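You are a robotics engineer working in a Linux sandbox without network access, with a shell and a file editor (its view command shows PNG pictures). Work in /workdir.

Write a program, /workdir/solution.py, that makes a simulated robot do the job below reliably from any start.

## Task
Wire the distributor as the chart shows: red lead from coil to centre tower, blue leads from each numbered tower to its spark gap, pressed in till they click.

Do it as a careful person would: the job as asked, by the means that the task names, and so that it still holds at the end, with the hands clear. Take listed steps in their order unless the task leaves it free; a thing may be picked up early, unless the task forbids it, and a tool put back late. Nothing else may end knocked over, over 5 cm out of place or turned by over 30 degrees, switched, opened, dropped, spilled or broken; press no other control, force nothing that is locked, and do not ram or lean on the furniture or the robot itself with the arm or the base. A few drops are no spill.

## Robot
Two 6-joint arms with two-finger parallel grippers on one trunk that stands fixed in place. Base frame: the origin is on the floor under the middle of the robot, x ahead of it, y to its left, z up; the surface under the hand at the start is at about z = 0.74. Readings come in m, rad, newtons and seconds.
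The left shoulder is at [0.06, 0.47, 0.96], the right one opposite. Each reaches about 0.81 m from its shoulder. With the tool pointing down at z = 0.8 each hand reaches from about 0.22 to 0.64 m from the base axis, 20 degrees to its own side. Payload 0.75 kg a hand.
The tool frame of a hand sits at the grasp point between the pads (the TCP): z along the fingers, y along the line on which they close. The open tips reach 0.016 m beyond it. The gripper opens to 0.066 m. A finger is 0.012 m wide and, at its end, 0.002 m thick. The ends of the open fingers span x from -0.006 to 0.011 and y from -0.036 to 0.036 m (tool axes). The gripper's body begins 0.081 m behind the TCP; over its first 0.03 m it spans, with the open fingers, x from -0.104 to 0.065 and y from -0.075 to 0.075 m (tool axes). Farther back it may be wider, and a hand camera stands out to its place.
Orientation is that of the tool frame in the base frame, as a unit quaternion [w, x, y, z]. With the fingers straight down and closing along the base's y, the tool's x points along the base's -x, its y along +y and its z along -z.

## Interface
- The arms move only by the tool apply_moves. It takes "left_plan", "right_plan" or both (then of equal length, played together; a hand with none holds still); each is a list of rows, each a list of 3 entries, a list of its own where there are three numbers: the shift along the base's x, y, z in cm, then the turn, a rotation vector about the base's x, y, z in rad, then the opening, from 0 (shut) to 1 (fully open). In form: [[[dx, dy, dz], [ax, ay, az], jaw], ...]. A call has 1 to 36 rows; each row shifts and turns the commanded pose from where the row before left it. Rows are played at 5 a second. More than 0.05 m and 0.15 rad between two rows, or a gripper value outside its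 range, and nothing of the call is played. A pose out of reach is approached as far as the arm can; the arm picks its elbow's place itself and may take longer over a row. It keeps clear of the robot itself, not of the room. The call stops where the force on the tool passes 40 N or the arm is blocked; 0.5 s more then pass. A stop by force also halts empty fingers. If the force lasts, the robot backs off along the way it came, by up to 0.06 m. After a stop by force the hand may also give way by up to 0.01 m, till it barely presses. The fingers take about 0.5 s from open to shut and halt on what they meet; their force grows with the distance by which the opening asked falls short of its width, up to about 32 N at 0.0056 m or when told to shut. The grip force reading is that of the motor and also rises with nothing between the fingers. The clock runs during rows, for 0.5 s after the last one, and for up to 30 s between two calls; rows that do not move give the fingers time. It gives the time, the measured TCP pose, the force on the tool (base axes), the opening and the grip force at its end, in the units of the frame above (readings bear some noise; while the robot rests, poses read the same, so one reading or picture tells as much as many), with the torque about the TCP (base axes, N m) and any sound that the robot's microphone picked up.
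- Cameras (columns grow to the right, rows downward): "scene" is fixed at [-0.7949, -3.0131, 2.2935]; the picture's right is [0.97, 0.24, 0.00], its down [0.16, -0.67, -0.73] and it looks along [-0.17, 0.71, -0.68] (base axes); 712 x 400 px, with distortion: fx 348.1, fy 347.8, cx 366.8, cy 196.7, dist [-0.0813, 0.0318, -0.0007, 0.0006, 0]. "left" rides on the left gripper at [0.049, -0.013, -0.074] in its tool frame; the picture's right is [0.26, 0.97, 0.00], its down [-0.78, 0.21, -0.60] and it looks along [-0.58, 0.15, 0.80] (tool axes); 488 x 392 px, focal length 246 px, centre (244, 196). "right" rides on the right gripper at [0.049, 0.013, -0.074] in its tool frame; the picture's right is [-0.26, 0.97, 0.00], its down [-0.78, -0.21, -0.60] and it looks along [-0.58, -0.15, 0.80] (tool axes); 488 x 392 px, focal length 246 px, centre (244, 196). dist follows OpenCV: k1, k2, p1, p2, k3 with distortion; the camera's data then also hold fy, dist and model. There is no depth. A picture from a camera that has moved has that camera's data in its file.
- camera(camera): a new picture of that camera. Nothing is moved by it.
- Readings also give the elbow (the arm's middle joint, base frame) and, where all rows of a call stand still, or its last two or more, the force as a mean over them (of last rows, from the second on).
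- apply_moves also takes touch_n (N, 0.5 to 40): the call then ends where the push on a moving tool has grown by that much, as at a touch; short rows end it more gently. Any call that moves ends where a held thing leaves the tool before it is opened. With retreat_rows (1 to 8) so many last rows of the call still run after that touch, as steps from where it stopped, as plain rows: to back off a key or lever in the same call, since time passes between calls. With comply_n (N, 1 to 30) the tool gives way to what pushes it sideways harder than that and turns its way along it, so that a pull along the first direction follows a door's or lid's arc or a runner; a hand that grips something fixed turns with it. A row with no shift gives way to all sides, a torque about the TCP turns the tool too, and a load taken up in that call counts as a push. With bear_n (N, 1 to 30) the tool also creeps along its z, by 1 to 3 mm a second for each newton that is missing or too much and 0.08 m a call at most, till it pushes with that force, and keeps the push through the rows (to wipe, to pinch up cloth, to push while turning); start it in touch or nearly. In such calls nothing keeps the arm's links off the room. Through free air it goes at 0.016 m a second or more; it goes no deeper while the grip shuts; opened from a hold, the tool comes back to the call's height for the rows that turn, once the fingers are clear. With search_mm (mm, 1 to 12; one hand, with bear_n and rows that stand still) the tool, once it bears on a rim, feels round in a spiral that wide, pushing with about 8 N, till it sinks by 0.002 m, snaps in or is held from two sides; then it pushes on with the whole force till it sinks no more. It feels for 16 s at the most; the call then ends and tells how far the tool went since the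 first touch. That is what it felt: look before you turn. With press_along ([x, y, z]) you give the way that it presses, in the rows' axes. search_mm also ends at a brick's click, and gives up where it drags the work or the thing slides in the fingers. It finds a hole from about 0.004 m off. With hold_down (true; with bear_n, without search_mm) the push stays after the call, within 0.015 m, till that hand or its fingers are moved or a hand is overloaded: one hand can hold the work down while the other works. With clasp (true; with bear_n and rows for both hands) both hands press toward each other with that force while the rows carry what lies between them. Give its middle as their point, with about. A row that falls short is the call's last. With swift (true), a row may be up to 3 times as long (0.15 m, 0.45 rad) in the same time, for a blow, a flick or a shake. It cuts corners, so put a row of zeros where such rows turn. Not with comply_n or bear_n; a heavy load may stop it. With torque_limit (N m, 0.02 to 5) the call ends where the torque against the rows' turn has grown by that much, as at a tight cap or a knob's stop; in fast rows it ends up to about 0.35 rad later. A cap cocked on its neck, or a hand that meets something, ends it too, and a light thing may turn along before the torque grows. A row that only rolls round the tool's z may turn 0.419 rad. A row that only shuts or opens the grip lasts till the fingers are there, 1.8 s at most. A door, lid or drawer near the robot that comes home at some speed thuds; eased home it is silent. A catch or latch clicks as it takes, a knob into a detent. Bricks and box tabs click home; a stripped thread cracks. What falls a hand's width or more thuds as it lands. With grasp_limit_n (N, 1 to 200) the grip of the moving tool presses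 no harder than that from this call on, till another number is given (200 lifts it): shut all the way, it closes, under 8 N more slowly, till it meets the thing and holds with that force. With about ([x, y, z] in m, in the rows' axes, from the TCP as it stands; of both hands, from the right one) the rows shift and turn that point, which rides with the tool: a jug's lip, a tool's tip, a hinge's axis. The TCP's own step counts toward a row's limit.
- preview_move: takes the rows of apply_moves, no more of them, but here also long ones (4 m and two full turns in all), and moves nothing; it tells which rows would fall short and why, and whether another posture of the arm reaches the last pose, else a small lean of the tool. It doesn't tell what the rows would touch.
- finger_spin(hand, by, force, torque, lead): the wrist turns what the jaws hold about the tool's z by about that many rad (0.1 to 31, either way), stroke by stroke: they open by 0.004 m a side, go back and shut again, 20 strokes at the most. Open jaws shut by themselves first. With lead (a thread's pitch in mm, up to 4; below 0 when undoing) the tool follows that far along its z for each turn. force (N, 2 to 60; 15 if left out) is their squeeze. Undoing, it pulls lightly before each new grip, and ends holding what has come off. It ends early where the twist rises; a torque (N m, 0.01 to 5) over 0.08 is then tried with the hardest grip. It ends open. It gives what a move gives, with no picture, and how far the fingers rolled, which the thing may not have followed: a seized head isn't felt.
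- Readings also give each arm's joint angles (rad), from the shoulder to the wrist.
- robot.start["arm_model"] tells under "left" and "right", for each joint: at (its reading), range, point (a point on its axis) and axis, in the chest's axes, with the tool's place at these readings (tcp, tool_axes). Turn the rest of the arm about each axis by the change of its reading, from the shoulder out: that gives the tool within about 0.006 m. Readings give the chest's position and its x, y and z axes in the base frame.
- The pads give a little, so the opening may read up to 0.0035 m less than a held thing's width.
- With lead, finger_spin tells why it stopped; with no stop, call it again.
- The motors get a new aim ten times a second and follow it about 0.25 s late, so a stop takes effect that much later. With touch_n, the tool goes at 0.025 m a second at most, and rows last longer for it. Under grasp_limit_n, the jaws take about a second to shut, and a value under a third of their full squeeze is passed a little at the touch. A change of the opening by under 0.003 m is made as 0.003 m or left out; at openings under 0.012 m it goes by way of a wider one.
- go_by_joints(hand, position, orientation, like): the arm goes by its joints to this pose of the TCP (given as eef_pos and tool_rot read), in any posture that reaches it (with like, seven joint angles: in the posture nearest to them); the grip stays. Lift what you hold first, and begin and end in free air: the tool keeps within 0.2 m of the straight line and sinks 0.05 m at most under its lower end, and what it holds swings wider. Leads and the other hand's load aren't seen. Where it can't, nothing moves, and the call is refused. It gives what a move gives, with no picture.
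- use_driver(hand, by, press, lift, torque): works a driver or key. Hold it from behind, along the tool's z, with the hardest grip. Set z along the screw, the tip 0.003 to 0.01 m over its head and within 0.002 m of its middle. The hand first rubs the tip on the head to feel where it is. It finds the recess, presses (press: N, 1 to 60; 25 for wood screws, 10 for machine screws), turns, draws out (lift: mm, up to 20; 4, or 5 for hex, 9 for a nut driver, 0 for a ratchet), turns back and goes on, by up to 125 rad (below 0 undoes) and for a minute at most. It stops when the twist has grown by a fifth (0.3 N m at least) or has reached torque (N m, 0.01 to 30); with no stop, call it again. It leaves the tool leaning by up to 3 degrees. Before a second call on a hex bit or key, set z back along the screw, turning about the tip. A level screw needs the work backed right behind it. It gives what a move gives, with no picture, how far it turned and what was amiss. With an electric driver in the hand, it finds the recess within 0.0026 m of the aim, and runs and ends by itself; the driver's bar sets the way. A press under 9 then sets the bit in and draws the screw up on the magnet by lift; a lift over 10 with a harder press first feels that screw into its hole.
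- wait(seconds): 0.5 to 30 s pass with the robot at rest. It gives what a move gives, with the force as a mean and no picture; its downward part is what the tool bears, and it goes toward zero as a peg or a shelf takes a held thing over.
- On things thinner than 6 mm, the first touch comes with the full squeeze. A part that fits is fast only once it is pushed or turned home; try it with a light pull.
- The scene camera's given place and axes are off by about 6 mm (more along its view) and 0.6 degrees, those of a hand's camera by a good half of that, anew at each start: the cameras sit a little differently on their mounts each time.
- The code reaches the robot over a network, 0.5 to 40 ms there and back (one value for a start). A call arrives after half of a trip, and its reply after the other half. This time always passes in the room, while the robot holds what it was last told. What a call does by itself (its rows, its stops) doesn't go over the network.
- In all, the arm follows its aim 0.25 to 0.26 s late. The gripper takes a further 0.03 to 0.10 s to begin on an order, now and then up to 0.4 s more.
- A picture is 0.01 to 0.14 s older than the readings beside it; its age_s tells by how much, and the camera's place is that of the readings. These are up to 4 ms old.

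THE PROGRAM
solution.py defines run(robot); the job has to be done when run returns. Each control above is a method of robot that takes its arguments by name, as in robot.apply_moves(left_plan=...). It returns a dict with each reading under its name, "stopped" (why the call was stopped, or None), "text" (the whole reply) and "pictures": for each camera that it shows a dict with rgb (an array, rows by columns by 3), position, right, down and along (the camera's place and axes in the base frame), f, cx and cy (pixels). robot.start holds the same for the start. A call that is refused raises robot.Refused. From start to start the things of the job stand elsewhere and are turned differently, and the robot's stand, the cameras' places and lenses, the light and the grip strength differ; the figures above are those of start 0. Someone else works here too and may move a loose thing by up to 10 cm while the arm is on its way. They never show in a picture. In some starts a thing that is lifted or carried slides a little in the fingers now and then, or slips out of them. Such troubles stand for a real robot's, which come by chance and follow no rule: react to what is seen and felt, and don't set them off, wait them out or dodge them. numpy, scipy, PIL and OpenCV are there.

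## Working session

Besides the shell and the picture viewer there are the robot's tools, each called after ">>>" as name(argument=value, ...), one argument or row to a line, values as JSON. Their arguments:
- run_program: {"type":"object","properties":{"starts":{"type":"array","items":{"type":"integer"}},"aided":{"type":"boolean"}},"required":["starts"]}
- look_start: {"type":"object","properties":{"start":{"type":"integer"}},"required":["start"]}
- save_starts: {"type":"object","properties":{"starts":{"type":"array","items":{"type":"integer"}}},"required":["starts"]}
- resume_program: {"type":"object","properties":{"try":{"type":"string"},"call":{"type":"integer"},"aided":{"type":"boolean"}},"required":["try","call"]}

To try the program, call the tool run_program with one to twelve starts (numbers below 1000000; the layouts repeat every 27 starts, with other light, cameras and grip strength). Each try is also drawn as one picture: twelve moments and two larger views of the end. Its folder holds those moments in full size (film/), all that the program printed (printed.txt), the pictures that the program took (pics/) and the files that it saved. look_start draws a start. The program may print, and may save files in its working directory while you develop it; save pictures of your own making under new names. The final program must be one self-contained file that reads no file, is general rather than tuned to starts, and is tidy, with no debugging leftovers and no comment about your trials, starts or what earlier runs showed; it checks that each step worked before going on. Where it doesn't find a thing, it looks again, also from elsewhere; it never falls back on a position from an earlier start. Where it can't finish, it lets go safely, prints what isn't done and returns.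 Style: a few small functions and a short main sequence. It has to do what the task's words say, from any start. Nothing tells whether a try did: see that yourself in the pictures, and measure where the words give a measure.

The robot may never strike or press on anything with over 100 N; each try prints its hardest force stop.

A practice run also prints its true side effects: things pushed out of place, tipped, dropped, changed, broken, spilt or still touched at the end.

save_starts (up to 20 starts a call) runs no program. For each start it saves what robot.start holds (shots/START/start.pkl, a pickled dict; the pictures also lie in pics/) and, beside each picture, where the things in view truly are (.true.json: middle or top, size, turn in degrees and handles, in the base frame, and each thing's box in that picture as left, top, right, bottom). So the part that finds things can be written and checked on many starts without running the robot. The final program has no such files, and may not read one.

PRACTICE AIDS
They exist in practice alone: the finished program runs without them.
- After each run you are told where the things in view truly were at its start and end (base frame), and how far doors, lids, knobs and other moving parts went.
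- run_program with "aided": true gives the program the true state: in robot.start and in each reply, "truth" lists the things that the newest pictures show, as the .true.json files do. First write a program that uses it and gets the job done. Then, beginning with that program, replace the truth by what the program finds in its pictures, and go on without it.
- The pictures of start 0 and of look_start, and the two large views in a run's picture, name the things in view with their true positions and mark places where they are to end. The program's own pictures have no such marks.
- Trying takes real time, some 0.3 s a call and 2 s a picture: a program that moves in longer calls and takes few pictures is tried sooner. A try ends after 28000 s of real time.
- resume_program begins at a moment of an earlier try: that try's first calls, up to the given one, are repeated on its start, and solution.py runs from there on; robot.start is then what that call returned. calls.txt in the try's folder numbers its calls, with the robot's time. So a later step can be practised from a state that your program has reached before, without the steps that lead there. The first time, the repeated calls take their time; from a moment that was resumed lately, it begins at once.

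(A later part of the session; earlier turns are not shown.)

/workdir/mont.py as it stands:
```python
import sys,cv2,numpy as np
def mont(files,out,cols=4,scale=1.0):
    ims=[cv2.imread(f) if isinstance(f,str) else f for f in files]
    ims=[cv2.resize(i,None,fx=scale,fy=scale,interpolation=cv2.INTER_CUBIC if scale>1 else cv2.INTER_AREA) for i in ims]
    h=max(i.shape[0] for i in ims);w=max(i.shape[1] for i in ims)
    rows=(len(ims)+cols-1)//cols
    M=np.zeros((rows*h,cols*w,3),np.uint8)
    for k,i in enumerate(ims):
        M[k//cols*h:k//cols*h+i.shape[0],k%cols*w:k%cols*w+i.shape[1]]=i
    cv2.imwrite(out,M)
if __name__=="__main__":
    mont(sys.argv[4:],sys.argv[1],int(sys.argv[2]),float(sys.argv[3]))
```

```bash
cd /workdir && cat src/a_head.py src/b_view.py src/c_board.py src/d_boot.py
```

```text
"""Wires the distributor test board: coil to centre tower, and each numbered tower to its spark gap.

The arms' readings are too coarse for a 7 mm hole, so every fine move is measured in the picture of the
hand that makes it: outline models of the board and of a boot are fitted to the picture's edges.
Lengths are in metres unless a table says mm.
"""
import cv2
import numpy as np
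from scipy.optimize import least_squares
from scipy.spatial.transform import Rotation

MM = 0.001
DEG = np.pi / 180
TABLE = 0.74
EX, EY, EZ = np.eye(3)


class Trouble(Exception):
    """A step did not work."""


# ---------------------------------------------------------------- geometry

def turn(vector):
    return cv2.Rodrigues(np.asarray(vector, float))[0]


def turn_of(matrix):
    return Rotation.from_matrix(matrix).as_rotvec()


def unit(v):
    return v / np.linalg.norm(v, axis=-1, keepdims=True)


def level(angle):
    return np.array([np.cos(angle), np.sin(angle), 0.0])


def bearing(v):
    return np.arctan2(v[1], v[0])


def wrap(angle):
    return (angle + np.pi) % (2 * np.pi) - np.pi


def tool_axes(heading, pitch):
    """Fingers straight down at pitch 0; they point along the heading as the pitch grows."""
    return turn(EZ * heading) @ turn(-EY * pitch) @ np.diag([-1.0, 1.0, -1.0])


# ---------------------------------------------------------------- pictures

class View:
    """A picture with its camera's place (eye) and axes (columns: right, down, along)."""

    def __init__(self, picture):
        self.rgb = picture["rgb"].astype(np.float32) / 255
        self.lab = cv2.GaussianBlur(cv2.cvtColor(self.rgb, cv2.COLOR_RGB2Lab), (0, 0), 0.8)
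        self.size = np.array(self.rgb.shape[1::-1])
        self.f = picture["f"]
        self.centre = np.array([picture["cx"], picture["cy"]]) - 0.5
        self.eye = np.array(picture["position"], float)
        self.axes = Rotation.from_matrix(np.array([picture[k] for k in ("right", "down", "along")]).T).as_matrix()
        self.edge_maps = None

    def project(self, points):
        q = (points - self.eye) @ self.axes
        return self.f * q[..., :2] / np.maximum(q[..., 2:], 1e-3) + self.centre

    def ray(self, pixel):
        return unit(self.axes @ np.append((pixel - self.centre) / self.f, 1))

    def outline(self, points, tangents):
        """Pixels and edge normals of outline points, and which of them lie in the picture."""
        pixels = self.project(points)
        along = unit(self.project(points + 1e-4 * tangents) - pixels + 1e-9)
        return pixels, along[:, ::-1] * [-1, 1], ((pixels > 4) & (pixels < self.size - 5)).all(axis=1)

    def nearest_edges(self, pixels, normals, reach):
        """Looks along each normal for an edge; gives its place and a weight."""
        steps = np.arange(-reach - 1, reach + 1.1, 0.5)
        line = pixels[:, None] + steps[:, None] * normals[:, None]
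        colours = sum(sample(self.lab, line + k * normals[:, None, ::-1] * [-1, 1]) for k in (-1, 0, 1)) / 3
        slope = np.linalg.norm(colours[:, 2:] - colours[:, :-2], axis=2)
        before, at, after, steps = slope[:, :-2], slope[:, 1:-1], slope[:, 2:], steps[2:-2]
        merit = np.where((at > before) & (at >= after), np.minimum(at, 12) * np.exp(-(steps / reach) ** 2), 0)
        best = np.arange(len(pixels)), merit.argmax(axis=1)
        offset = steps[best[1]] + 0.25 * (before - after)[best] / np.minimum((before - 2 * at + after)[best], -1e-6)
        weight = np.clip((at[best] - 1.2) / 5, 0, 1) * (merit[best] > 0)
        return pixels + np.clip(offset, -reach, reach)[:, None] * normals, weight

    def best_shift(self, pixels, normals, reach):
        """The shift in pixels that lays an outline best on edges of its own direction, and its score."""
        if self.edge_maps is None:
            gx, gy = cv2.Sobel(self.lab, -1, 1, 0) / 8, cv2.Sobel(self.lab, -1, 0, 1) / 8
            slopes = [np.linalg.norm(gx * np.cos(a) + gy * np.sin(a), axis=2) for a in np.arange(8) * np.pi / 8]
            self.edge_maps = [np.pad(cv2.GaussianBlur((on - off) / (on + off + 4), (0, 0), 1.2), 64)
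                              for on, off in zip(slopes, slopes[4:] + slopes[:4])]
        kinds = np.round(np.arctan2(normals[:, 1], normals[:, 0]) * 8 / np.pi).astype(int) % 8
        side = 2 * reach + 1
        score = np.zeros((side, side), np.float32)
        for (u, v), kind in zip(np.round(pixels).astype(int) + 64 - reach, kinds):
            score += self.edge_maps[kind][v:v + side, u:u + side]
        v, u = np.unravel_index(score.argmax(), score.shape)
        return np.array([u, v]) - reach, float(score.max())


def sample(image, pixels):
    pixels = pixels.astype(np.float32)
    return cv2.remap(image, pixels[..., 0], pixels[..., 1], cv2.INTER_LINEAR, borderMode=cv2.BORDER_REPLICATE)


def circle(centre, radius, count, u=EX, v=EY):
    """Points and tangents."""
    a = np.linspace(0, 2 * np.pi, count, endpoint=False)[:, None]
    return centre + radius * (np.cos(a) * u + np.sin(a) * v), np.cos(a) * v - np.sin(a) * u


def segment(a, b, count):
    """Points and tangents."""
    return a + (np.arange(count)[:, None] + 0.5) / count * (b - a), np.tile(unit(b - a), (count, 1))


def flanks(eye, foot, axis, length, r0, r1, count):
    """The two silhouette lines of a cone's frustum."""
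    height = (eye - foot) @ axis
    across = eye - foot - height * axis
    c = np.clip((r0 + (r1 - r0) * height / length) / np.linalg.norm(across), -1, 1)
    u, v = c * unit(across), np.sqrt(1 - c * c) * np.cross(axis, unit(across))
    return [segment(foot + r0 * w, foot + length * axis + r1 * w, count) for w in (u + v, u - v)]


def joined(parts):
    return np.vstack([p for p, _ in parts]), np.vstack([t for _, t in parts])


# ---------------------------------------------------------------- the board

# In mm from the middle of the plate's underside; x runs from the spark gaps to the distributor.
SOCKETS = {"coil": (48.5, 118, 145), "centre tower": (48.5, 13, 148),
           "tower 1": (72.5, 37, 142), "tower 2": (24.5, 37, 142),
           "tower 3": (72.5, -11, 142), "tower 4": (24.5, -11, 142),
           **{f"gap {n}": (-63.7, 81 - 53 * n, 79) for n in (1, 2, 3, 4)}}
POST_FEET = {"coil": 118, "gap": 49.6, "tower": 122, "centre": 122}
POSTS = [(x, y, POST_FEET[name.split()[0]], z, 9.3, 9) for name, (x, y, z) in SOCKETS.items()]
BODIES = [(48.5, 13, 88.5, 122, 50, 46.3), (48.5, 13, 61, 88.5, 43.7, 43.7),
          (48.5, 118, 14, 109, 27.6, 27.6), (48.5, 118, 109, 118, 27.6, 20.4)]
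ROUND_PARTS = np.array(POSTS + BODIES) * MM                      # x, y, foot, top, radius at foot and top
BOXES = np.array([[(-101.6, -159.6, 0), (104.4, 156.3, 14)], [(-101.5, -157.8, 14), (-42.2, 57.4, 49.6)]]) * MM


def fixed_board_edges():
    parts = []
    for x, y, z0, z1, r0, r1 in ROUND_PARTS:
        count = 16 if r0 < 0.02 else 36
        parts += [circle(np.array([x, y, z0]), r0, count), circle(np.array([x, y, z1]), r1, count)]
    for name, top in SOCKETS.items():
        parts.append(circle(np.array(top) * MM, 3.7 * MM, 12))
        if name.startswith("gap"):
            parts.append(circle(np.array([-101.5, top[1], 32.2]) * MM, 10.9 * MM, 12, EY, EZ))
    parts += [circle(np.array([48.5, 118, z]) * MM, 27.6 * MM, 36) for z in (44.2, 70.4)]
    for (x0, y0, _), (x1, y1, z) in BOXES:
        corners = np.array([[x0, y0, z], [x1, y0, z], [x1, y1, z], [x0, y1, z]])
        parts += [segment(a, b, int(np.linalg.norm(b - a) / 0.008)) for a, b in zip(corners, np.roll(corners, 1, 0))]
    return parts


BOARD_EDGES = fixed_board_edges()


def hidden_by_board(points, eye):
    """Which points the board's own parts hide from the eye (all in the board's frame)."""
    sight = eye - points + 1e-9
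    hidden = np.zeros(len(points), bool)
    for x, y, z0, z1, r0, r1 in ROUND_PARTS:
        a, b = (z0 + 3e-4 - points[:, 2]) / sight[:, 2], (z1 - 3e-4 - points[:, 2]) / sight[:, 2]
        first, last = np.maximum(np.minimum(a, b), 0), np.minimum(np.maximum(a, b), 1)
        t = (([x, y] - points[:, :2]) * sight[:, :2]).sum(axis=1) / (sight[:, :2] ** 2).sum(axis=1)
        q = points + np.clip(t, first, last)[:, None] * sight
        radius = r0 + (r1 - r0) * (q[:, 2] - z0) / (z1 - z0)
        hidden |= (first < last) & (np.hypot(q[:, 0] - x, q[:, 1] - y) < radius - 3e-4)
    for low, high in BOXES:
        a, b = (low + 5e-4 - points) / sight, (high - 5e-4 - points) / sight
        hidden |= np.maximum(np.minimum(a, b).max(axis=1), 0) < np.minimum(np.maximum(a, b).min(axis=1), 1)
    return hidden


class Board:
    def __init__(self, x, y, yaw):
        self.origin, self.yaw, self.axes = np.array([x, y, TABLE]), yaw, turn(EZ * yaw)

    def world(self, points):
        return points @ self.axes.T + self.origin

    def local(self, points):
        return (points - self.origin) @ self.axes

    def socket(self, name):
        return self.world(np.array(SOCKETS[name]) * MM)

    def edges(self, view):
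        """The points of the board's edges that the view should show, their pixels and edge normals."""
        eye = self.local(view.eye)
        parts = list(BOARD_EDGES)
        for x, y, z0, z1, r0, r1 in ROUND_PARTS:
            parts += flanks(eye, np.array([x, y, z0]), EZ, z1 - z0, r0, r1, int((z1 - z0) / 0.005) + 2)
        points, tangents = joined(parts)
        pixels, normals, inside = view.outline(self.world(points), tangents @ self.axes.T)
        inside[inside] = ~hidden_by_board(points[inside], eye)
        return self.world(points[inside]), pixels[inside], normals[inside]

    def align(self, view, reaches=(6, 5, 4, 3, 2, 2), sway=0.01, swing=0.04):
        """Corrects the view's camera pose till the board's edges fit; gives how many of them do."""
        eye0, axes0, agree = view.eye, view.axes, 0
        for reach in reaches:
            points, pixels, normals = self.edges(view)
            if len(points) < 30:
                return 0
            found, weight = view.nearest_edges(pixels, normals, reach)
            for _ in range(4):
                arm = points - view.eye
                depth = arm @ view.axes[:, 2]
                pixels = view.project(points)
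                miss = ((found - pixels) * normals).sum(axis=1)
                slope = np.c_[view.f * normals, -((pixels - view.centre) * normals).sum(axis=1)] @ view.axes.T
                slope = -np.c_[slope, np.cross(arm, slope)] / depth[:, None]
                w = weight / (1 + (miss * 4 / reach) ** 2)
                prior = np.repeat([sway, swing], 3) ** -2.0
                drift = np.r_[view.eye - eye0, turn_of(view.axes @ axes0.T)]
                step = np.linalg.solve(slope.T @ (w[:, None] * slope) + np.diag(prior),
                                       slope.T @ (w * miss) - prior * drift)
                view.eye, view.axes = view.eye + step[:3], turn(step[3:]) @ view.axes
            agree = float(weight @ (np.abs(miss) < 0.7))
        return agree


def search_board(view):
    """Finds the board anywhere before the robot; gives the camera's pose in the board's frame and the fit."""
    guesses = []
    for x in np.arange(0.40, 0.61, 0.05):
        for y in np.arange(-0.20, 0.21, 0.05):
            for yaw in np.arange(-30, 31, 6) * DEG:
                _, pixels, normals = Board(x, y, yaw).edges(view)
                shift, score = view.best_shift(pixels[::2], normals[::2], 22)
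                guesses.append((score, x, y, yaw, *shift))
    read, fits = (view.eye, view.axes), []
    for _, x, y, yaw, du, dv in sorted(guesses, reverse=True)[:6]:
        board = Board(x, y, yaw)
        view.axes = view.axes @ turn(np.array([dv, -du, 0]) / view.f)
        agree = board.align(view, (8, 6, 5, 4, 3, 2, 2), 0.03, 0.1)
        fits.append((agree, board.local(view.eye), board.axes.T @ view.axes))
        view.eye, view.axes = read
    return max(fits, key=lambda fit: fit[0])


# ---------------------------------------------------------------- the boots

# Distance from the pin's tip and radius, in mm: chamfer, pin, body, cone.
BOOT = np.array([(0, 1.6), (1.8, 3.2), (14, 3.2), (14, 8), (38, 8), (54, 4.2)]) * MM
PIN = 14 * MM
# Spots (along, across) that should be black, brass, cable and clear of black.
BLACK_SPOTS = np.array([(s, t) for s in (19, 25, 31, 37) for t in (-5, 0, 5)] + [(43, -3), (43, 3), (49, 0)]) * MM
BRASS_SPOTS = np.array([(s, t) for s in (3, 6, 9) for t in (-1.5, 1.5)]) * MM
CABLE_SPOTS = np.array([(58, 0), (61, 0), (64, 0)]) * MM
CLEAR_SPOTS = np.array([(s, t) for s in (3, 8) for t in (-7, 7)] + [(52, -8), (52, 8), (58, -7), (58, 7)]) * MM


def ramp(x, low, high):
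    return np.clip((x - low) / (high - low), 0, 1)


def colour_maps(view):
    """How black, brass, red and blue each pixel is."""
    r, g, b = cv2.GaussianBlur(view.rgb, (0, 0), 0.8).transpose(2, 0, 1)
    top = np.maximum(np.maximum(r, g), b)
    light = np.percentile(top, 92)
    scale = top + 0.04
    black = ramp(top / light, 0.62, 0.42) * ramp((top - np.minimum(np.minimum(r, g), b)) / light, 0.16, 0.08)
    brass = ramp((g - b) / scale, 0.14, 0.30) * ramp((r - g) / scale, 0.42, 0.30) * ramp((r - g) / scale, -0.04, 0.03)
    red = ramp((r - g) / scale, 0.25, 0.50)
    blue = ramp((b - r) / scale, 0.20, 0.45)
    return np.dstack([black, brass, red, blue])


def boot_scores(view, maps, tips, axes):
    """For each guess, how much it looks like a boot, and how red and how blue its cable is."""
    across = unit(np.cross(axes, tips - view.eye))

    def mean(spots):
        points = tips[:, None] + spots[:, :1] * axes[:, None] + spots[:, 1:] * across[:, None]
        return sample(maps, view.project(points)).mean(axis=1)

    cable = mean(CABLE_SPOTS)[:, 2:]
    score = (mean(BLACK_SPOTS)[:, 0] * (0.2 + 0.8 * mean(BRASS_SPOTS)[:, 1]) * (0.7 + 0.3 * cable.max(axis=1))
             * (1 - 0.4 * mean(CLEAR_SPOTS)[:, 0]))
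    return score, cable


class Boot:
    """A boot by its pin's tip and its axis, which points from the tip to the cable."""

    def __init__(self, tip, axis, colour=None):
        self.tip, self.axis, self.colour = tip, unit(axis), colour

    def at(self, distance):
        return self.tip + distance * self.axis

    def edges(self, eye):
        parts = []
        for (s0, r0), (s1, r1), count in zip(BOOT[[0, 1, 3, 4]], BOOT[[1, 2, 4, 5]], (1, 6, 9, 7)):
            parts += flanks(eye, self.at(s0), self.axis, s1 - s0, r0, r1, count)
        across = unit(np.cross(self.axis, eye - self.tip))
        near = np.cross(across, self.axis)
        for (s, r), count in zip(BOOT[[0, 3, 5]], (4, 9, 5)):
            side = 1 if s > PIN or (eye - self.at(s)) @ self.axis > 0 else -1
            a = np.linspace(-1, 1, count)[:, None]
            parts.append((self.at(s) + r * (side * np.cos(a) * near + np.sin(a) * across),
                          np.cos(a) * across - side * np.sin(a) * near))
        return joined(parts)

    def moved(self, step):
        middle, axis = self.at(0.027) + step[:3], turn(step[3:]) @ self.axis
        return Boot(middle - 0.027 * axis, axis, self.colour)

    def fitted(self, views, belief, reaches=(5, 4, 3, 2, 2)):
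        """Fits the outline to the views' edges; belief(boot) gives what else is known, in standard deviations."""
        boot = self
        for reach in reaches:
            marks = []
            for view in views:
                points, tangents = boot.edges(view.eye)
                pixels, normals, inside = view.outline(points, tangents)
                found, weight = view.nearest_edges(pixels, normals, reach)
                marks.append((view, points - boot.at(0.027), found, normals, weight * inside))

            def misses(step):
                middle, spin = boot.at(0.027) + step[:3], turn(step[3:])
                return np.concatenate([((view.project(middle + arms @ spin.T) - found) * normals).sum(axis=1)
                                       for view, arms, found, normals, _ in marks])

            def costs(step):
                miss = misses(step)
                return np.r_[np.sqrt(weights) * miss / (1 + (miss * 4 / reach) ** 2) ** 0.4,
                             belief(boot.moved(step)), step[3:]]

            weights = np.concatenate([mark[-1] for mark in marks])
            step = least_squares(costs, np.zeros(6), x_scale=[1e-3] * 3 + [0.03] * 3, max_nfev=8).x
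            agree = float(weights @ (np.abs(misses(step)) < 0.8)) / len(weights)
            boot = boot.moved(step)
        boot.agree = agree
        return boot


def best_boots(view, middles, axes, least=0.3):
    """The boots that the view shows, out of all pairs of these middles and axes, best first."""
    maps = colour_maps(view)
    pixels = view.project(middles)
    middles = middles[((pixels > 0) & (pixels < view.size)).all(axis=1)]
    middles = middles[maps[..., 0][tuple(view.project(middles).astype(int).T[::-1])] > 0.5]
    guesses = []
    for axis in axes:
        for part in np.array_split(middles, len(middles) // 20000 + 1) if len(middles) else []:
            score, cable = boot_scores(view, maps, part - 0.027 * axis, np.tile(axis, (len(part), 1)))
            guesses += [(score[i], part[i], axis, cable[i]) for i in np.flatnonzero(score > least)]
    boots = []
    for score, middle, axis, (red, blue) in sorted(guesses, key=lambda guess: -guess[0]):
        boot = Boot(middle - 0.027 * axis, axis, "red" if red > blue else "blue")
        boot.score = score
        if all(np.linalg.norm(view.ray(view.project(boot.at(s))) - unit(other.at(s) - view.eye))
               > 0.011 / np.linalg.norm(middle - view.eye) for other in boots for s in (0.007, 0.027)):
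            boots.append(boot)
    return boots


def grid(centre, *steps):
    """Points around a centre; each further argument is a step vector and how many steps to go either way."""
    points = centre[None]
    for vector, count in steps:
        points = (points[:, None] + np.arange(-count, count + 1)[:, None] * vector).reshape(-1, 3)
    return points
```

```bash
cd /workdir && cat src/e_arm.py src/f_bench.py
```

```text
# ---------------------------------------------------------------- the arms

UPPER_ARM, FOREARM, HAND = np.array([0.06, 0, 0.3]), 0.3, 0.2
JOINT_LOW = np.array([-3.0, -1.75, 0.1, -2.95, -1.75, -2.95])
JOINT_HIGH = np.array([3.0, 1.2, 3.05, 2.95, 2.15, 2.95])
SLACK = np.array([0.003, 0.0145, 0.0075, 0.005, 0.005, 0.004])    # how far friction lets a joint trail its aim
SAG = np.array([0, 0.021, 0.007, 0, 0, 0])                        # how far the weight takes it past its aim
STIFFNESS = np.array([300, 240, 260, 90, 90, 90])                 # N m per rad
FULL_OPENING = 0.066


class Arm:
    """One arm, moved in joint space; q holds its joint angles, corrected by the calibration."""

    def __init__(self, robot, name):
        self.robot, self.name, self.side = robot, name, 1 if name == "left" else -1
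        self.shoulder = np.array([0.06, 0.47 * self.side, 0.96])
        self.errors = np.zeros(12)                                # joint zeros, camera's shift, camera's turn
        self.read(robot.start if f"{name}_width" in robot.start else robot.wait(seconds=0.5))
        self.aim, self.lag = self.reading - SAG, np.zeros(6)
        self.opening = self.width
        self.mount = self.held = None

    def read(self, reply):
        self.reply = reply
        signs = [-self.side, 1, 1, -self.side, 1, -self.side]
        self.reading = np.array(reply[f"{self.name}_joint angles"])[[0, 1, 3, 4, 5, 6]] * signs
        self.width = reply[f"{self.name}_width"]

    @property
    def q(self):
        return self.reading + self.errors[:6]

    def pose(self, q=None):
        q = self.q if q is None else q
        upper = turn(EZ * q[0]) @ turn(EY * q[1])
        fore = upper @ turn(EY * q[2])
        axes = fore @ turn(EZ * q[3]) @ turn(EY * q[4]) @ turn(EZ * q[5])
        return self.shoulder + upper @ UPPER_ARM + FOREARM * fore[:, 2] + HAND * axes[:, 2], axes

    def stretch(self, point, axes):
        return np.linalg.norm(point - HAND * axes[:, 2] - self.shoulder)

    def solve(self, point, axes, near=None):
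        """The joint angles for a tool pose that lie nearest to the given ones, or None."""
        wrist, span, upper = point - HAND * axes[:, 2] - self.shoulder, self.stretch(point, axes), np.linalg.norm(UPPER_ARM)
        if not 0.15 < span < 0.602:
            return None
        crook = np.arctan2(UPPER_ARM[0], UPPER_ARM[2])
        shoulder = np.arccos(wrist[2] / span) - np.arccos((upper ** 2 + span ** 2 - FOREARM ** 2) / (2 * upper * span)) - crook
        elbow = np.pi - np.arccos((upper ** 2 + FOREARM ** 2 - span ** 2) / (2 * upper * FOREARM)) + crook
        m = (turn(EZ * bearing(wrist)) @ turn(EY * (shoulder + elbow))).T @ axes
        q = np.array([bearing(wrist), shoulder, elbow, np.arctan2(m[1, 2], m[0, 2]),
                      np.arccos(np.clip(m[2, 2], -1, 1)), np.arctan2(m[2, 1], -m[2, 0])])
        flipped = np.r_[q[:3], wrap(q[3] + np.pi), -q[4], wrap(q[5] + np.pi)]
        near = self.q if near is None else near
        within = [c for c in (q, flipped) if (c > JOINT_LOW).all() and (c < JOINT_HIGH).all()]
        return min(within, key=lambda c: np.abs(c - near).sum(), default=None)

    def jacobian(self, offset):
        """How a point that rides with the tool moves with each joint."""
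        def place(q):
            point, axes = self.pose(q)
            return point + axes @ offset
        return np.array([(place(self.q + 1e-5 * unit_step) - place(self.q)) / 1e-5 for unit_step in np.eye(6)]).T

    def command(self, steps, rest=1):
        """Plays steps of the joints' aims, one row each unless a step is too long for that."""
        rows, jaw = [], float(np.clip(self.opening / FULL_OPENING, 0, 1))
        for step in list(steps) + [np.zeros(6)] * rest:
            parts = int(np.abs(step) @ [0.8, 0.8, 0.5, 0.35, 0.35, 0.35] / 0.045) + 1
            for _ in range(parts):
                (p0, r0), (p1, r1) = self.pose(self.aim), self.pose(self.aim + step / parts)
                self.aim = self.aim + step / parts
                rows.append([(100 * (p1 - p0)).tolist(), turn_of(r1 @ r0.T).tolist(), jaw])
        self.heard = ""
        for first in range(0, len(rows), 36):
            self.read(self.robot.apply_moves(**{f"{self.name}_plan": rows[first:first + 36]}))
            self.heard += " ".join(line for line in self.reply["text"].splitlines() if line.startswith("heard"))
            if self.reply["stopped"] or "commanded pose is now" in self.reply["text"]:
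                self.aim, self.lag = self.reading.copy(), np.minimum(SAG, SLACK)
                raise Trouble(f"the {self.name} arm did not get through its move ({self.reply['stopped']})")

    def take_up(self, change):
        """The step of the aims that makes this change of the joints in spite of their slack."""
        slack = np.where(np.abs(change) > 2e-4, SLACK * np.sign(change) - self.lag, 0)
        self.lag = self.lag + slack
        return change + slack

    def move(self, q, speed=1.0):
        """Goes to these joint angles on a straight line in joint space, easing in and out."""
        change = q - self.q
        count = int(np.abs(change) @ [0.8, 0.8, 0.5, 0.3, 0.3, 0.3] / (0.035 * speed)) + 1
        shares = np.diff(np.cos(np.linspace(np.pi, 0, count + 1))) / 2
        total = self.take_up(change)
        self.command([share * change + (total - change) * (i == 0) for i, share in enumerate(shares)])

    def go(self, point, axes=None, speed=1.0, within=0.006):
        q = self.solve(point, self.pose()[1] if axes is None else axes)
        if q is None:
            raise Trouble(f"the {self.name} arm can't reach {point.round(2)}")
        for _ in range(3):
            self.move(q, speed)
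            if np.linalg.norm(self.pose()[0] - point) < within:
                break

    def shift(self, vector, offset=np.zeros(3)):
        """A small move of a point that rides with the tool, made by the three big joints alone."""
        change = np.r_[np.linalg.solve(self.jacobian(offset)[:, :3], vector), 0, 0, 0]
        self.move(self.q + change, 0.5)

    def grip(self, opening):
        self.opening = opening
        self.command([], rest=3)

    def camera_pose(self, reading, errors):
        point, axes = self.pose(reading + errors[:6])
        return point + axes @ (self.mount[0] + errors[6:9]), axes @ turn(errors[9:]) @ self.mount[1]

    def look(self):
        view = View(self.robot.camera(camera=self.name)["pictures"][self.name])
        if self.mount is None:
            w, *xyz = self.reply[f"{self.name}_tool_rot"]
            axes = Rotation.from_quat([*xyz, w]).as_matrix()
            self.mount = axes.T @ (view.eye - self.reply[f"{self.name}_eef_pos"]), axes.T @ view.axes
        view.eye, view.axes = self.camera_pose(self.reading, self.errors)
        return view

    def seen_pose(self, view):
        """The tool's pose as it follows from a view whose camera pose has been corrected."""
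        axes = view.axes @ (turn(self.errors[9:]) @ self.mount[1]).T
        return view.eye - axes @ (self.mount[0] + self.errors[6:9]), axes

    def watch_pose(self, point, heading, pitch, distance):
        """A tool pose that shows a point just beyond the fingertips."""
        axes = tool_axes(heading, pitch)
        return point - axes @ (np.array([0.0485, -0.013 * self.side, -0.074])
                               + distance * unit(np.array([-0.3, 0.1 * self.side, 0.95]))), axes

    def balls(self, point, axes, opening):
        """The hand as balls: centres and radii."""
        depth = np.array([0.012, 0.002, -0.010, -0.025, -0.045, -0.070])
        radius = np.maximum(0.001 + 0.2 * (0.016 - depth), 0.003)
        fingers = [(x, s * (opening / 2 + r), z, r) for z, r in zip(depth, radius) for s in (-1, 1) for x in (-0.003, 0.003)]
        body = [(0, -0.04, -0.105, 0.025), (0, 0, -0.105, 0.025), (0, 0.04, -0.105, 0.025), (0, 0, -0.15, 0.035),
                (0, 0, -0.2, 0.035), (0.048, -0.013 * self.side, -0.088, 0.018), (-0.05, 0, -0.115, 0.02),
                (-0.082, 0, -0.108, 0.024)]
        balls = np.array(fingers + body)
        return point + balls[:, :3] @ axes.T, balls[:, 3]


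# ---------------------------------------------------------------- the bench

# Further things to keep clear of, as boxes in the board's frame: the vacuum can and the chart's place.
KEEP_OUT = np.array([[(24, -82, 50), (73, -30, 100)], [(150, -350, 0), (400, 350, 270)]]) * MM


class Bench:
    """The arms, the board and the sockets that hold a boot."""

    def __init__(self, robot):
        self.left, self.right = Arm(robot, "left"), Arm(robot, "right")
        self.board, self.sightings, self.plugged = None, [], []

    def clearances(self, centres, radii=0.0):
        """How far each ball is from the board, the boots in it and the chart."""
        p = self.board.local(centres)[:, None]
        boots = [(*SOCKETS[name][:2], 0, SOCKETS[name][2] + 45, 8, 8) for name in self.plugged]
        parts = np.vstack([ROUND_PARTS, np.reshape(boots, (-1, 6)) * MM])
        to_parts = np.maximum(np.linalg.norm(p[..., :2] - parts[:, :2], axis=2) - parts[:, 4:].mean(axis=1), 0) ** 2
        to_parts = np.sqrt(to_parts + np.maximum(p[..., 2] - parts[:, 3], 0) ** 2)
        boxes = np.vstack([BOXES, KEEP_OUT])
        to_boxes = np.linalg.norm(np.maximum(np.maximum(boxes[:, 0] - p, p - boxes[:, 1]), 0), axis=2)
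        return np.minimum(to_parts.min(axis=1), to_boxes.min(axis=1)) - radii

    def strain(self, arm, point, axes, opening, room=0.006):
        """How awkward a tool pose is: 0 when it is easy, above 10 when it is out of the question."""
        q = arm.solve(point, axes)
        if q is None:
            return 100.0
        centres, radii = arm.balls(point, axes, opening)
        clear = min(self.clearances(centres, radii).min(), (centres[:, 2] - radii).min() - TABLE + room + 0.002)
        return float(4 * ramp(arm.stretch(point, axes), 0.575, 0.602) + 3 * ramp(abs(q[4]), 0.35, 0.05)
                     + 8 * max(0.0, 1 - clear / room) ** 2)

    def park(self, arm):
        arm.opening = FULL_OPENING
        arm.go(np.array([0.24, 0.47 * arm.side, 1.04]), tool_axes(-0.3 * arm.side, 15 * DEG), 1.5, 0.03)

    def calibrate(self):
        """Fits the board's place, the joints' zeros and the cameras' mounts to all sightings of the board."""
        spread = np.tile(np.repeat([0.04, 0.002, 0.004], [6, 3, 3]), 2)

        def misfit(x):
            board, errors = Board(*x[:3]), {self.left: x[3:15], self.right: x[15:]}
            rows = []
            for arm, reading, eye, axes in self.sightings:
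                model_eye, model_axes = arm.camera_pose(reading, errors[arm])
                rows += [(board.world(eye) - model_eye) / MM, turn_of(board.axes @ axes @ model_axes.T) / (0.2 * DEG)]
            return np.r_[np.concatenate(rows), x[3:] / spread, x[2] / 0.2]

        start = np.r_[self.board.origin[:2], self.board.yaw, self.left.errors, self.right.errors]
        x = least_squares(misfit, start, loss="soft_l1", f_scale=2, x_scale=0.01, max_nfev=15).x
        self.board, self.left.errors, self.right.errors = Board(*x[:3]), x[3:15], x[15:]

    def find_board(self, arm):
        """Looks for the board without knowing where it is, from several places if need be."""
        for y, heading in ((0.16, -20), (0.05, -10), (0.28, -25), (-0.05, -25)):
            arm.go(np.array([0.26, y * arm.side, 1.06]), tool_axes(heading * arm.side * DEG, 8 * DEG), 1.5, 0.03)
            view = arm.look()
            agree, eye, axes = search_board(view)
            if agree > 280:
                if self.board is None:
                    yaw = turn_of(view.axes @ axes.T)[2]
                    self.board = Board(*(view.eye - turn(EZ * yaw) @ eye)[:2], yaw)
                self.sightings.append((arm, arm.reading, eye, axes))
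                return self.calibrate()
        raise Trouble("the board is nowhere to be seen")

    def survey(self):
        """Finds the board, and calibrates each arm by looking at it from several sides."""
        for arm in (self.left, self.right):
            self.park(arm)
        for arm in (self.left, self.right):
            self.find_board(arm)
            for heading, pitch, distance in ((50, -10, 0.36), (35, 30, 0.31), (5, 50, 0.31), (45, 55, 0.30), (80, 45, 0.32)):
                pose = arm.watch_pose(self.board.world(np.array([0, 0, 0.08])),
                                      self.board.yaw - heading * arm.side * DEG, pitch * DEG, distance)
                if self.strain(arm, *pose, FULL_OPENING, 0.04) < 7:
                    arm.go(*pose, 1.5, 0.03)
                    view = arm.look()
                    _, pixels, normals = self.board.edges(view)
                    (du, dv), _ = view.best_shift(pixels, normals, 30)
                    view.axes = view.axes @ turn(np.array([dv, -du, 0]) / view.f)
                    if self.board.align(view, (8, 6, 5, 4, 3, 2, 2)) > 230:
                        self.sightings.append((arm, arm.reading, self.board.local(view.eye), self.board.axes.T @ view.axes))
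                        self.calibrate()
            self.park(arm)

    def close_look(self, arm):
        """A view from near the board, with the camera's pose corrected by the board's edges."""
        view = arm.look()
        points, pixels, normals = self.board.edges(view)
        view.agree = 0
        if len(points) > 30:
            (du, dv), _ = view.best_shift(pixels, normals, 12)
            distance = np.median((points - view.eye) @ view.axes[:, 2])
            view.eye = view.eye - view.axes @ np.array([du, dv, 0]) * distance / view.f
            view.agree = self.board.align(view, (5, 4, 3, 2, 2), 0.002, 0.008)
        return view
```

```bash
cd /workdir && cat src/g_steps.py dev/x1.py dev/tail.py dev/v.py dev/lib.py
```

```text
# ---------------------------------------------------------------- taking a boot

TILT = 38 * DEG        # the fingers slant toward the pin, so that the camera sees it and the hand clears the posts
GRIP_AT = 0.0265       # from the pin's tip


def grip_pose(boot, toward, tilt, depth):
    """The tool pose that takes a boot from a given side; the boot's axis passes depth beyond the TCP."""
    toward = unit(toward - (toward @ boot.axis) * boot.axis)
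    z = np.cos(tilt) * toward - np.sin(tilt) * boot.axis
    x = -np.cos(tilt) * boot.axis - np.sin(tilt) * toward
    return boot.at(GRIP_AT) - depth * z, np.c_[x, np.cross(z, x), z]


def carried(boot, point, axes):
    return Boot(point + axes @ boot.tip, axes @ boot.axis, boot.colour)


def in_tool(boot, point, axes):
    return Boot((boot.tip - point) @ axes, boot.axis @ axes, boot.colour)


def fan(axis, across, step, count):
    return [turn(unit(across) * step * k) @ axis for k in range(-count, count + 1)]


def refind(view, boot, spread, belief, others=()):
    """Finds a boot again near where it is expected; None if it isn't there."""
    sight = unit(boot.at(0.027) - view.eye)
    across = unit(np.cross(boot.axis, sight))
    count = int(spread / 0.002)
    middles = grid(boot.at(0.027), (across * 0.002, count), (np.cross(sight, across) * 0.002, count), (sight * 0.008, 1))
    guesses = best_boots(view, middles, fan(boot.axis, sight, 5 * DEG, 3), 0.2)[:3]
    guesses = [Boot(guess.tip, guess.axis, boot.colour) for guess in guesses] + [boot]
    fits = [guess.fitted([view, *others], belief) for guess in guesses]
    best = max(fits, key=lambda fit: fit.agree - np.linalg.norm(fit.at(0.027) - boot.at(0.027)) * 5)
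    return best if best.agree > 0.45 else None


def measure_held(arm, view):
    """Where the boot sits in the fingers now."""
    if not 0.011 < arm.width < 0.019:
        arm.held = None
        raise Trouble("the boot has left the fingers")
    point, axes = arm.seen_pose(view)
    before = carried(arm.held, point, axes)

    def belief(boot):
        return np.r_[(boot.at(GRIP_AT) - point) @ axes[:, 1] / 0.003, (boot.tip - before.tip) / 0.003,
                     (boot.axis - before.axis) / 0.03]

    boot = refind(view, before, 0.012, belief)
    if boot is None:
        raise Trouble("the boot can't be made out between the fingers")
    arm.held = in_tool(boot, point, axes)
    return boot


def shut_on(arm, boot, pose):
    """Shuts the fingers on a boot that lies between them."""
    arm.grip(0)
    arm.held = in_tool(boot, *pose)
    arm.held.tip[1] = 0
    measure_held(arm, arm.look())


def lying(boot):
    return [boot.axis[2] / 0.06, (boot.at(0.027)[2] - TABLE - 0.008) / 0.006]


def boots_on_table(bench, arm, colour=None):
    """Looks over the table on this arm's side."""
    boots = []
    arm.opening = FULL_OPENING
    for offset in (0.44, 0.29, 0.14):
        y = np.clip(bench.board.origin[1] + offset * arm.side, -0.52, 0.52)
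        arm.go(np.array([0.22, y, 1.02]), tool_axes(0, 6 * DEG), 1.5, 0.02)
        view = arm.look()
        middles = grid(np.array([0.38, y, TABLE + 0.009]), (EX * 0.003, 75), (EY * 0.003, 90))
        for guess in best_boots(view, middles, [level(a) for a in np.arange(0, 360, 10) * DEG], 0.25):
            boot = guess.fitted([view], lying, (3, 2, 2))
            if boot.agree > 0.55:
                boots.append(boot)
    distinct = []
    for boot in sorted(boots, key=lambda b: -b.agree):
        if all(np.linalg.norm(boot.at(0.027) - other.at(0.027)) > 0.013 for other in distinct):
            distinct.append(boot)
    return distinct


def table_grip(boot, tilt):
    """The grip on a lying boot that brings the fingertips just down to the table."""
    depth = 0.016 + 0.006 * np.tan(abs(tilt)) - 0.007 / np.cos(tilt)
    return grip_pose(boot, -EZ, tilt, depth)


def pick_up(bench, arm, boot, tilt, opening):
    """Takes a boot from the table and lifts it."""
    point, axes = table_grip(boot, tilt)
    arm.opening = 0.05
    arm.go(point + 0.16 * EZ, axes, 1.5, 0.03)
    for height, spread, arm.opening in ((0.07, 0.02, 0.05), (0.025, 0.008, opening)):
        arm.go(point + height * EZ, axes, 1, 0.004)
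        boot = refind(arm.look(), boot, spread, lying)
        if boot is None:
            raise Trouble("the boot is no longer where it lay")
        point, axes = table_grip(boot, tilt)
    arm.go(point + 0.012 * EZ, axes, 0.5, 0.0015)
    arm.shift(point - arm.pose()[0])
    shut_on(arm, boot, (point, axes))
    arm.go(point + 0.06 * EZ, axes, 0.6, 0.02)


# ---------------------------------------------------------------- plugging it in

def plug_pose(held, tip, heading):
    """The tool pose that stands the held boot upright with its tip at this point."""
    forward = unit(np.cross(EY, held.axis))
    forward *= np.sign(forward[2])
    axes = np.c_[level(heading), level(heading + np.pi / 2), EZ] @ np.c_[forward, np.cross(held.axis, forward), held.axis].T
    return tip - axes @ held.tip, axes


def best_heading(bench, arm, held, name, wish):
    """The heading from which the hand best reaches a socket, and how awkward that is."""
    top = bench.board.socket(name)

    def cost(heading):
        return (max(bench.strain(arm, *plug_pose(held, top - PIN * EZ, heading), 0.022),
                    bench.strain(arm, *plug_pose(held, top + 0.015 * EZ, heading), 0.016))
                + abs(heading - bench.board.yaw - wish) / (20 * DEG))

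    heading = min(bench.board.yaw + wish + np.arange(-50, 51, 5) * DEG, key=cost)
    return heading, cost(heading)


def pin_offset(bench, arm, name):
    """From the socket's mouth to the pin's tip, and the level direction of sight."""
    view = bench.close_look(arm)
    boot = measure_held(arm, view)
    if view.agree < 30:
        raise Trouble(f"the {name} can't be made out")
    sight = boot.tip - view.eye
    return boot.tip - bench.board.socket(name), sight / np.hypot(*sight[:2])


def lower(arm, distance):
    """Lets the pin down by the shoulder alone; gives the step that was asked of it."""
    change = np.zeros(6)
    change[1] = -distance / arm.jacobian(arm.held.tip)[2, 1]
    step = arm.take_up(change)
    step[[0, 2]] = -arm.lag[[0, 2]]
    arm.lag[[0, 2]] = 0
    arm.command([step - change] + [change / 3] * 3)
    return change


def enter(bench, arm, name):
    """Taps the pin onto the socket, correcting by sight, till it has dropped into the hole."""
    hover = 0.004
    for attempt in range(12):
        nudge = (0, 0, 1.5, -1.5, 0, 3, -3, 0.7, -0.7, 4.5, 2.2, -2.2)[attempt] * MM
        for _ in range(5):
            offset, sight = pin_offset(bench, arm, name)
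            swing = arm.jacobian(arm.held.tip)[:, 1]
            miss = offset + (arm.range_error + nudge) * sight - hover * swing / swing[2]
            if np.hypot(*miss[:2]) < 0.7 * MM and abs(miss[2]) < 1.5 * MM:
                break
            arm.shift(-miss, arm.held.tip)
        change = lower(arm, hover + miss[2] + 0.008)
        offset, sight = pin_offset(bench, arm, name)
        note('tap', attempt, miss / MM, offset / MM)
        along = -offset[:2] @ sight[:2]
        if offset[2] < -2 * MM and np.linalg.norm(offset[:2] + along * sight[:2]) < 1.5 * MM and abs(along) < 6 * MM:
            arm.range_error = along
            return
        arm.command([arm.take_up(-change)])
    raise Trouble(f"the pin did not find the {name}")


def press(arm):
    """Pushes straight down, ever harder, till the boot snaps in; then takes the load off again."""
    start_q, start_aim, start_lag = arm.q, arm.aim, arm.lag
    push = -arm.jacobian(arm.held.tip)[2] / STIFFNESS
    snapped = False
    try:
        arm.command([np.r_[0, SLACK[1:3] * np.sign(push[1:3]) - arm.lag[1:3], 0, 0, 0]], rest=0)
        for _ in range(14):
            step = 3 * push
            step[3:] += 0.7 * (start_q - arm.q)[3:]
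            arm.command([step / 2] * 2)
            note('press', np.array(arm.reply[f'{arm.name}_contact_force']), arm.q - start_q, arm.heard)
            if snapped:
                break
            snapped = bool("snap" in arm.heard or "click" in arm.heard)
            if np.linalg.norm(arm.reply[f"{arm.name}_contact_force"]) > 36:
                break
    except Trouble:
        snapped = snapped or "snap" in arm.heard or "click" in arm.heard
    arm.lag = np.zeros(6)
    arm.command([(arm.reading - SAG - arm.aim) / 3] * 3)
    return snapped


def let_go(arm, heading):
    """Opens the fingers a little and draws the hand straight back."""
    arm.grip(0.024)
    arm.held = None
    point, axes = arm.pose()
    arm.go(point - 0.03 * level(heading) + 0.012 * EZ, axes, 0.6, 0.02)
    arm.go(point - 0.09 * level(heading) + 0.03 * EZ, axes, 1, 0.02)


def plug(bench, arm, name, heading):
    top = bench.board.socket(name)
    for height in (0.025, 0.008):
        arm.go(*plug_pose(arm.held, top + height * EZ, heading), 0.6, 0.004)
        measure_held(arm, arm.look())
    enter(bench, arm, name)
    if not press(arm):
        raise Trouble(f"the boot did not snap into the {name}")
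    note('seated', pin_offset(bench, arm, name)[0] / MM)
    bench.plugged.append(name)
    let_go(arm, heading)


# ---------------------------------------------------------------- the other end

def hanging_boot(bench, arm, name, heading):
    """Finds the loose boot of the lead that stands in this socket."""
    top = bench.board.socket(name)
    arm.opening = FULL_OPENING
    arm.go(*arm.watch_pose(top - 0.01 * EZ, heading, 52 * DEG, 0.19), 1, 0.02)
    view = bench.close_look(arm)
    ahead, left = level(heading), level(heading + np.pi / 2)
    middles = grid(top - 0.015 * EZ, (ahead * 0.015, 4), (left * 0.003, 30), (EZ * 0.003, 14))
    middles = middles[bench.clearances(middles) > 0.004]
    guesses = best_boots(view, middles, fan(EZ, ahead, 8 * DEG, 5), 0.2)[:5]
    fits = [guess.fitted([view], lambda boot: [boot.axis @ ahead / 0.15]) for guess in guesses]
    note('hanging', [(bench.board.local(b.tip) / MM, b.axis, round(b.agree, 2)) for b in fits])
    best = max(fits, key=lambda boot: boot.agree, default=None)
    if best is None or best.agree < 0.45:
        raise Trouble(f"the loose boot at the {name} can't be made out")
    return best, view


def take_hanging(bench, arm, boot, view, wish, tilt):
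    def cost(heading):
        return bench.strain(arm, *grip_pose(boot, level(heading), tilt, 0.008), 0.03) + abs(heading - wish) / (20 * DEG)

    heading = min(wish + np.arange(-60, 61, 5) * DEG, key=cost)
    note('take', heading / DEG, cost(heading))
    views = [view]
    for back, spread, arm.opening in ((0.06, 0.02, 0.05), (0.03, 0.008, 0.03)):
        point, axes = grip_pose(boot, level(heading), tilt, 0.008)
        arm.go(point - back * axes[:, 2], axes, 1, 0.004)
        view = bench.close_look(arm)
        before = boot
        boot = refind(view, boot, spread, lambda b: (b.axis - before.axis) / 0.15, views)
        if boot is None:
            raise Trouble("the loose boot is no longer where it hung")
        note('refound', bench.board.local(boot.at(0.027)) / MM, boot.axis, boot.agree)
        views.append(view)
    point, axes = grip_pose(boot, level(heading), tilt, 0.008)
    arm.go(point + arm.pose()[0] - arm.seen_pose(view)[0], axes, 0.5, 0.002)
    shut_on(arm, boot, (point, axes))
    return heading


def first_end(bench, arm, colour, side, name, wish):
    boots = boots_on_table(bench, arm)
    note([(b.colour, b.at(.027), bearing(b.axis) / DEG, b.agree) for b in boots])
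    boots = [b for b in boots if b.colour == colour and b.tip[1] * arm.side > 0]
    boot = max(boots, key=lambda b: -side * b.tip[1])
    pick_up(bench, arm, boot, TILT, 0.03); note('held', arm.held.tip / MM, arm.held.axis, arm.width)
    heading, cost = best_heading(bench, arm, arm.held, name, wish); note('heading', heading / DEG, cost)
    p, axes = arm.pose()
    arm.go(np.array([min(p[0], 0.33), p[1], 0.98]), axes, 1, 0.03)
    top = bench.board.socket(name)
    arm.go(*plug_pose(arm.held, np.r_[top[:2] - 0.16 * level(heading)[:2], 0.96], heading), 1, 0.03)
    arm.go(*plug_pose(arm.held, top + 0.06 * EZ, heading), 0.7, 0.03)
    plug(bench, arm, name, heading)
    return heading

def second_end(bench, arm, first, heading, name, wish):
    boot, view = hanging_boot(bench, arm, first, heading)
    took = take_hanging(bench, arm, boot, view, heading, TILT); note('held', arm.held.tip / MM, arm.held.axis, arm.width)
    heading, cost = best_heading(bench, arm, arm.held, name, wish); note('heading', heading / DEG, cost)
    top = bench.board.socket(name); tip = carried(arm.held, *arm.pose()).tip
    arm.go(*plug_pose(arm.held, np.r_[tip[:2], top[2] + 0.022], took), 0.7, 0.03)
    plug(bench, arm, name, heading)
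    p, axes = arm.pose(); arm.go(p - 0.07 * level(heading) + 0.03 * EZ, axes, 1, 0.03)
    arm.opening = FULL_OPENING; arm.grip(FULL_OPENING); bench.close_look(arm)

def overview(bench, arm):
    arm.go(*arm.watch_pose(bench.board.world(np.array([0, 0, .17])), -arm.side * 60 * DEG, 60 * DEG, .42), 1.5, .03); bench.close_look(arm)

def run(robot):
    bench = Bench(robot); bench.survey(); L, R = bench.left, bench.right
    L.range_error = R.range_error = 1.5 * MM
    note('board', bench.board.origin, bench.board.yaw / DEG, len(bench.sightings), L.errors[:6] / DEG, L.errors[6:9] / MM, R.errors[:6] / DEG, R.errors[6:9] / MM)
    for arm, colour, side, a, wa, b, wb in ((L, 'red', -1, 'coil', -40, 'centre tower', -30), (L, 'blue', 1, 'gap 1', -55, 'tower 1', -30),
                                    (R, 'blue', -1, 'gap 2', 75, 'tower 2', 40), (R, 'blue', -1, 'gap 3', 75, 'tower 3', 50), (R, 'blue', -1, 'gap 4', 75, 'tower 4', 65)):
        note('=====', a)
        heading = first_end(bench, arm, colour, side, a, wa * DEG)
        note('=====', b)
        second_end(bench, arm, a, heading, b, wb * DEG)
        overview(bench, arm); bench.park(arm)

# ---- development only
import pickle, sys, traceback
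np.set_printoptions(precision=3, suppress=True, linewidth=220, floatmode='maxprec')
LOG = []; CALLS = [0]; TRUTH = [None]; VIEWS = []
def fmt(x):
    if isinstance(x, np.ndarray): return str(x.round(1 if np.abs(x).max() > 1.5 else 3))
    if isinstance(x, (float, np.floating)): return f'{x:.2f}'
    if isinstance(x, (list, tuple)): return '(' + ' '.join(map(fmt, x)) + ')'
    return str(x)
OUT = open('notes.txt', 'w')
def note(*a):
    OUT.write(f'c{CALLS[0]} p{len(LOG) - 1} ' + ' '.join(map(fmt, a)) + '\n'); OUT.flush()
class Spy:
    def __init__(s, robot): s.robot = robot; s.start = robot.start; s.Refused = robot.Refused
    def __getattr__(s, k):
        def f(**kw):
            CALLS[0] += 1; r = getattr(s.robot, k)(**kw); TRUTH[0] = r.get('truth')
            extra = [l[:150] for l in r['text'].split('\n') if not l.startswith(('left_', 'right_', 'chest', 'time', 'stops so far')) and 'joints allow' not in l]
            if k == 'camera': s.last = r['pictures'][kw['camera']]
            elif extra or r['stopped']: note('!!', extra)
            return r
        return f
_look = Arm.look
def look(self):
    v = _look(self); rgb = self.robot.last['rgb']
    LOG.append(dict(jpg=cv2.imencode('.jpg', rgb, [1, 97])[1], arm=self.name, tag=sys._getframe(1).f_code.co_name + '/' + sys._getframe(2).f_code.co_name, eye0=v.eye, axes0=v.axes, f=v.f,
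                    reading=self.reading, errors=self.errors, mount=self.mount, truth=TRUTH[0], call=CALLS[0], width=self.width, fits=[], view=v.__dict__,
                    board=None if BENCH[0].board is None else (*BENCH[0].board.origin[:2], BENCH[0].board.yaw)))
    v.log = LOG[-1]
    for old in LOG[:-6]:
        if 'view' in old: d = old.pop('view'); old.update(eye=d['eye'], axes=d['axes'])
    return v
Arm.look = look
_fitted = Boot.fitted
def fitted(self, views, *a, **k):
    b = _fitted(self, views, *a, **k); views[0].log['fits'].append((b.tip, b.axis, b.agree)); return b
Boot.fitted = fitted
BENCH = [None]
_init = Bench.__init__
def init(self, robot): BENCH[0] = self; _init(self, robot)
Bench.__init__ = init
_run = run
def run(robot):
    try: _run(Spy(robot))
    except Exception: note(traceback.format_exc()[-600:]); print(traceback.format_exc()[-400:])
    for old in LOG:
        if 'view' in old: d = old.pop('view'); old.update(eye=d['eye'], axes=d['axes'])
    pickle.dump(LOG, open('log.pkl', 'wb'))
# usage: v.py RUN idx[,idx|a-b...] cols scale
from lib import *
def load(d):
    d=sorted(glob.glob(f'/workdir/runs/{d}*'))[-1] if d!='-' else sorted(glob.glob('/workdir/runs/*'))[-1]
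    return pickle.load(open(d+'/log.pkl','rb'))
def view(l,fitted=True):
    A=l['axes' if fitted else 'axes0']
    return View(dict(rgb=cv2.imdecode(l['jpg'],1),f=l['f'],cx=244,cy=196,position=l['eye' if fitted else 'eye0'],right=A[:,0],down=A[:,1],along=A[:,2]))
if __name__=='__main__':
    log=load(sys.argv[1]); ids=[]
    for a in sys.argv[2].split(','): ids+=list(range(int(a.split('-')[0]),min(int(a.split('-')[-1])+1,len(log))))
    k=float(sys.argv[4]) if len(sys.argv)>4 else 1; ims=[]
    for i in ids:
        l=log[i]; v=view(l); im=canvas(v,max(k,1),f"{i}{l['arm'][0]} {l['tag']}")
        if l['board'] and not np.allclose(l['eye'],l['eye0']): dots(im,v,Board(*l['board']).edges(v)[0])
        for tip,axis,ag in l['fits']:
            if ag>.4 or len(l['fits'])<3:
                dots(im,v,Boot(tip,axis).edges(v.eye)[0],(255,255,0)); u,w=pix(im,v,tip)[0]; cv2.putText(im,f'{ag*100:.0f}',(u+6,w+10),0,.45,(0,0,255),1)
        ims.append(im)
    mont(ims,'/workdir/pics/a.png',int(sys.argv[3]),min(k,1))
import sys,pickle,time,glob,json; sys.path[:0]=['/workdir/dev','/workdir']
exec(''.join(open(f).read() for f in sorted(glob.glob('/workdir/src/[a-y]_*.py'))))
from mont import mont
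np.set_printoptions(precision=3,suppress=True,linewidth=170)
def canvas(v,k=1,tag=''):
    im=cv2.resize(np.ascontiguousarray((v.rgb*255).astype(np.uint8)[::-1,::-1,::-1]),None,fx=k,fy=k,interpolation=cv2.INTER_CUBIC)
    cv2.putText(im,tag,(3,16),0,0.55,(0,255,255),2); return im
def pix(im,v,P):
    k=im.shape[1]/488; return [(int((487.5-u)*k),int((391.5-w)*k)) for u,w in np.clip(v.project(np.atleast_2d(P)),-2000,2000)]
def dots(im,v,P,c=(0,255,0)):
    for u,w in pix(im,v,P):
        if im.shape[1]>600: cv2.circle(im,(u,w),1,c,-1)
        elif 0<=u<im.shape[1] and 0<=w<im.shape[0]: im[w,u]=c
def mark(im,v,b,text=''):
    a,c=pix(im,v,[b.tip,b.at(.054)]); cv2.line(im,a,c,(0,255,0) if b.colour=='blue' else (255,0,255),1); cv2.circle(im,a,3,(0,255,255)); cv2.putText(im,text,(a[0]-10,a[1]+14),0,0.4,(0,0,255))
```

```bash
cd /workdir && python dev/v.py 014 22-27,31,35,77 3 1.3
```

```text
(no output)
```

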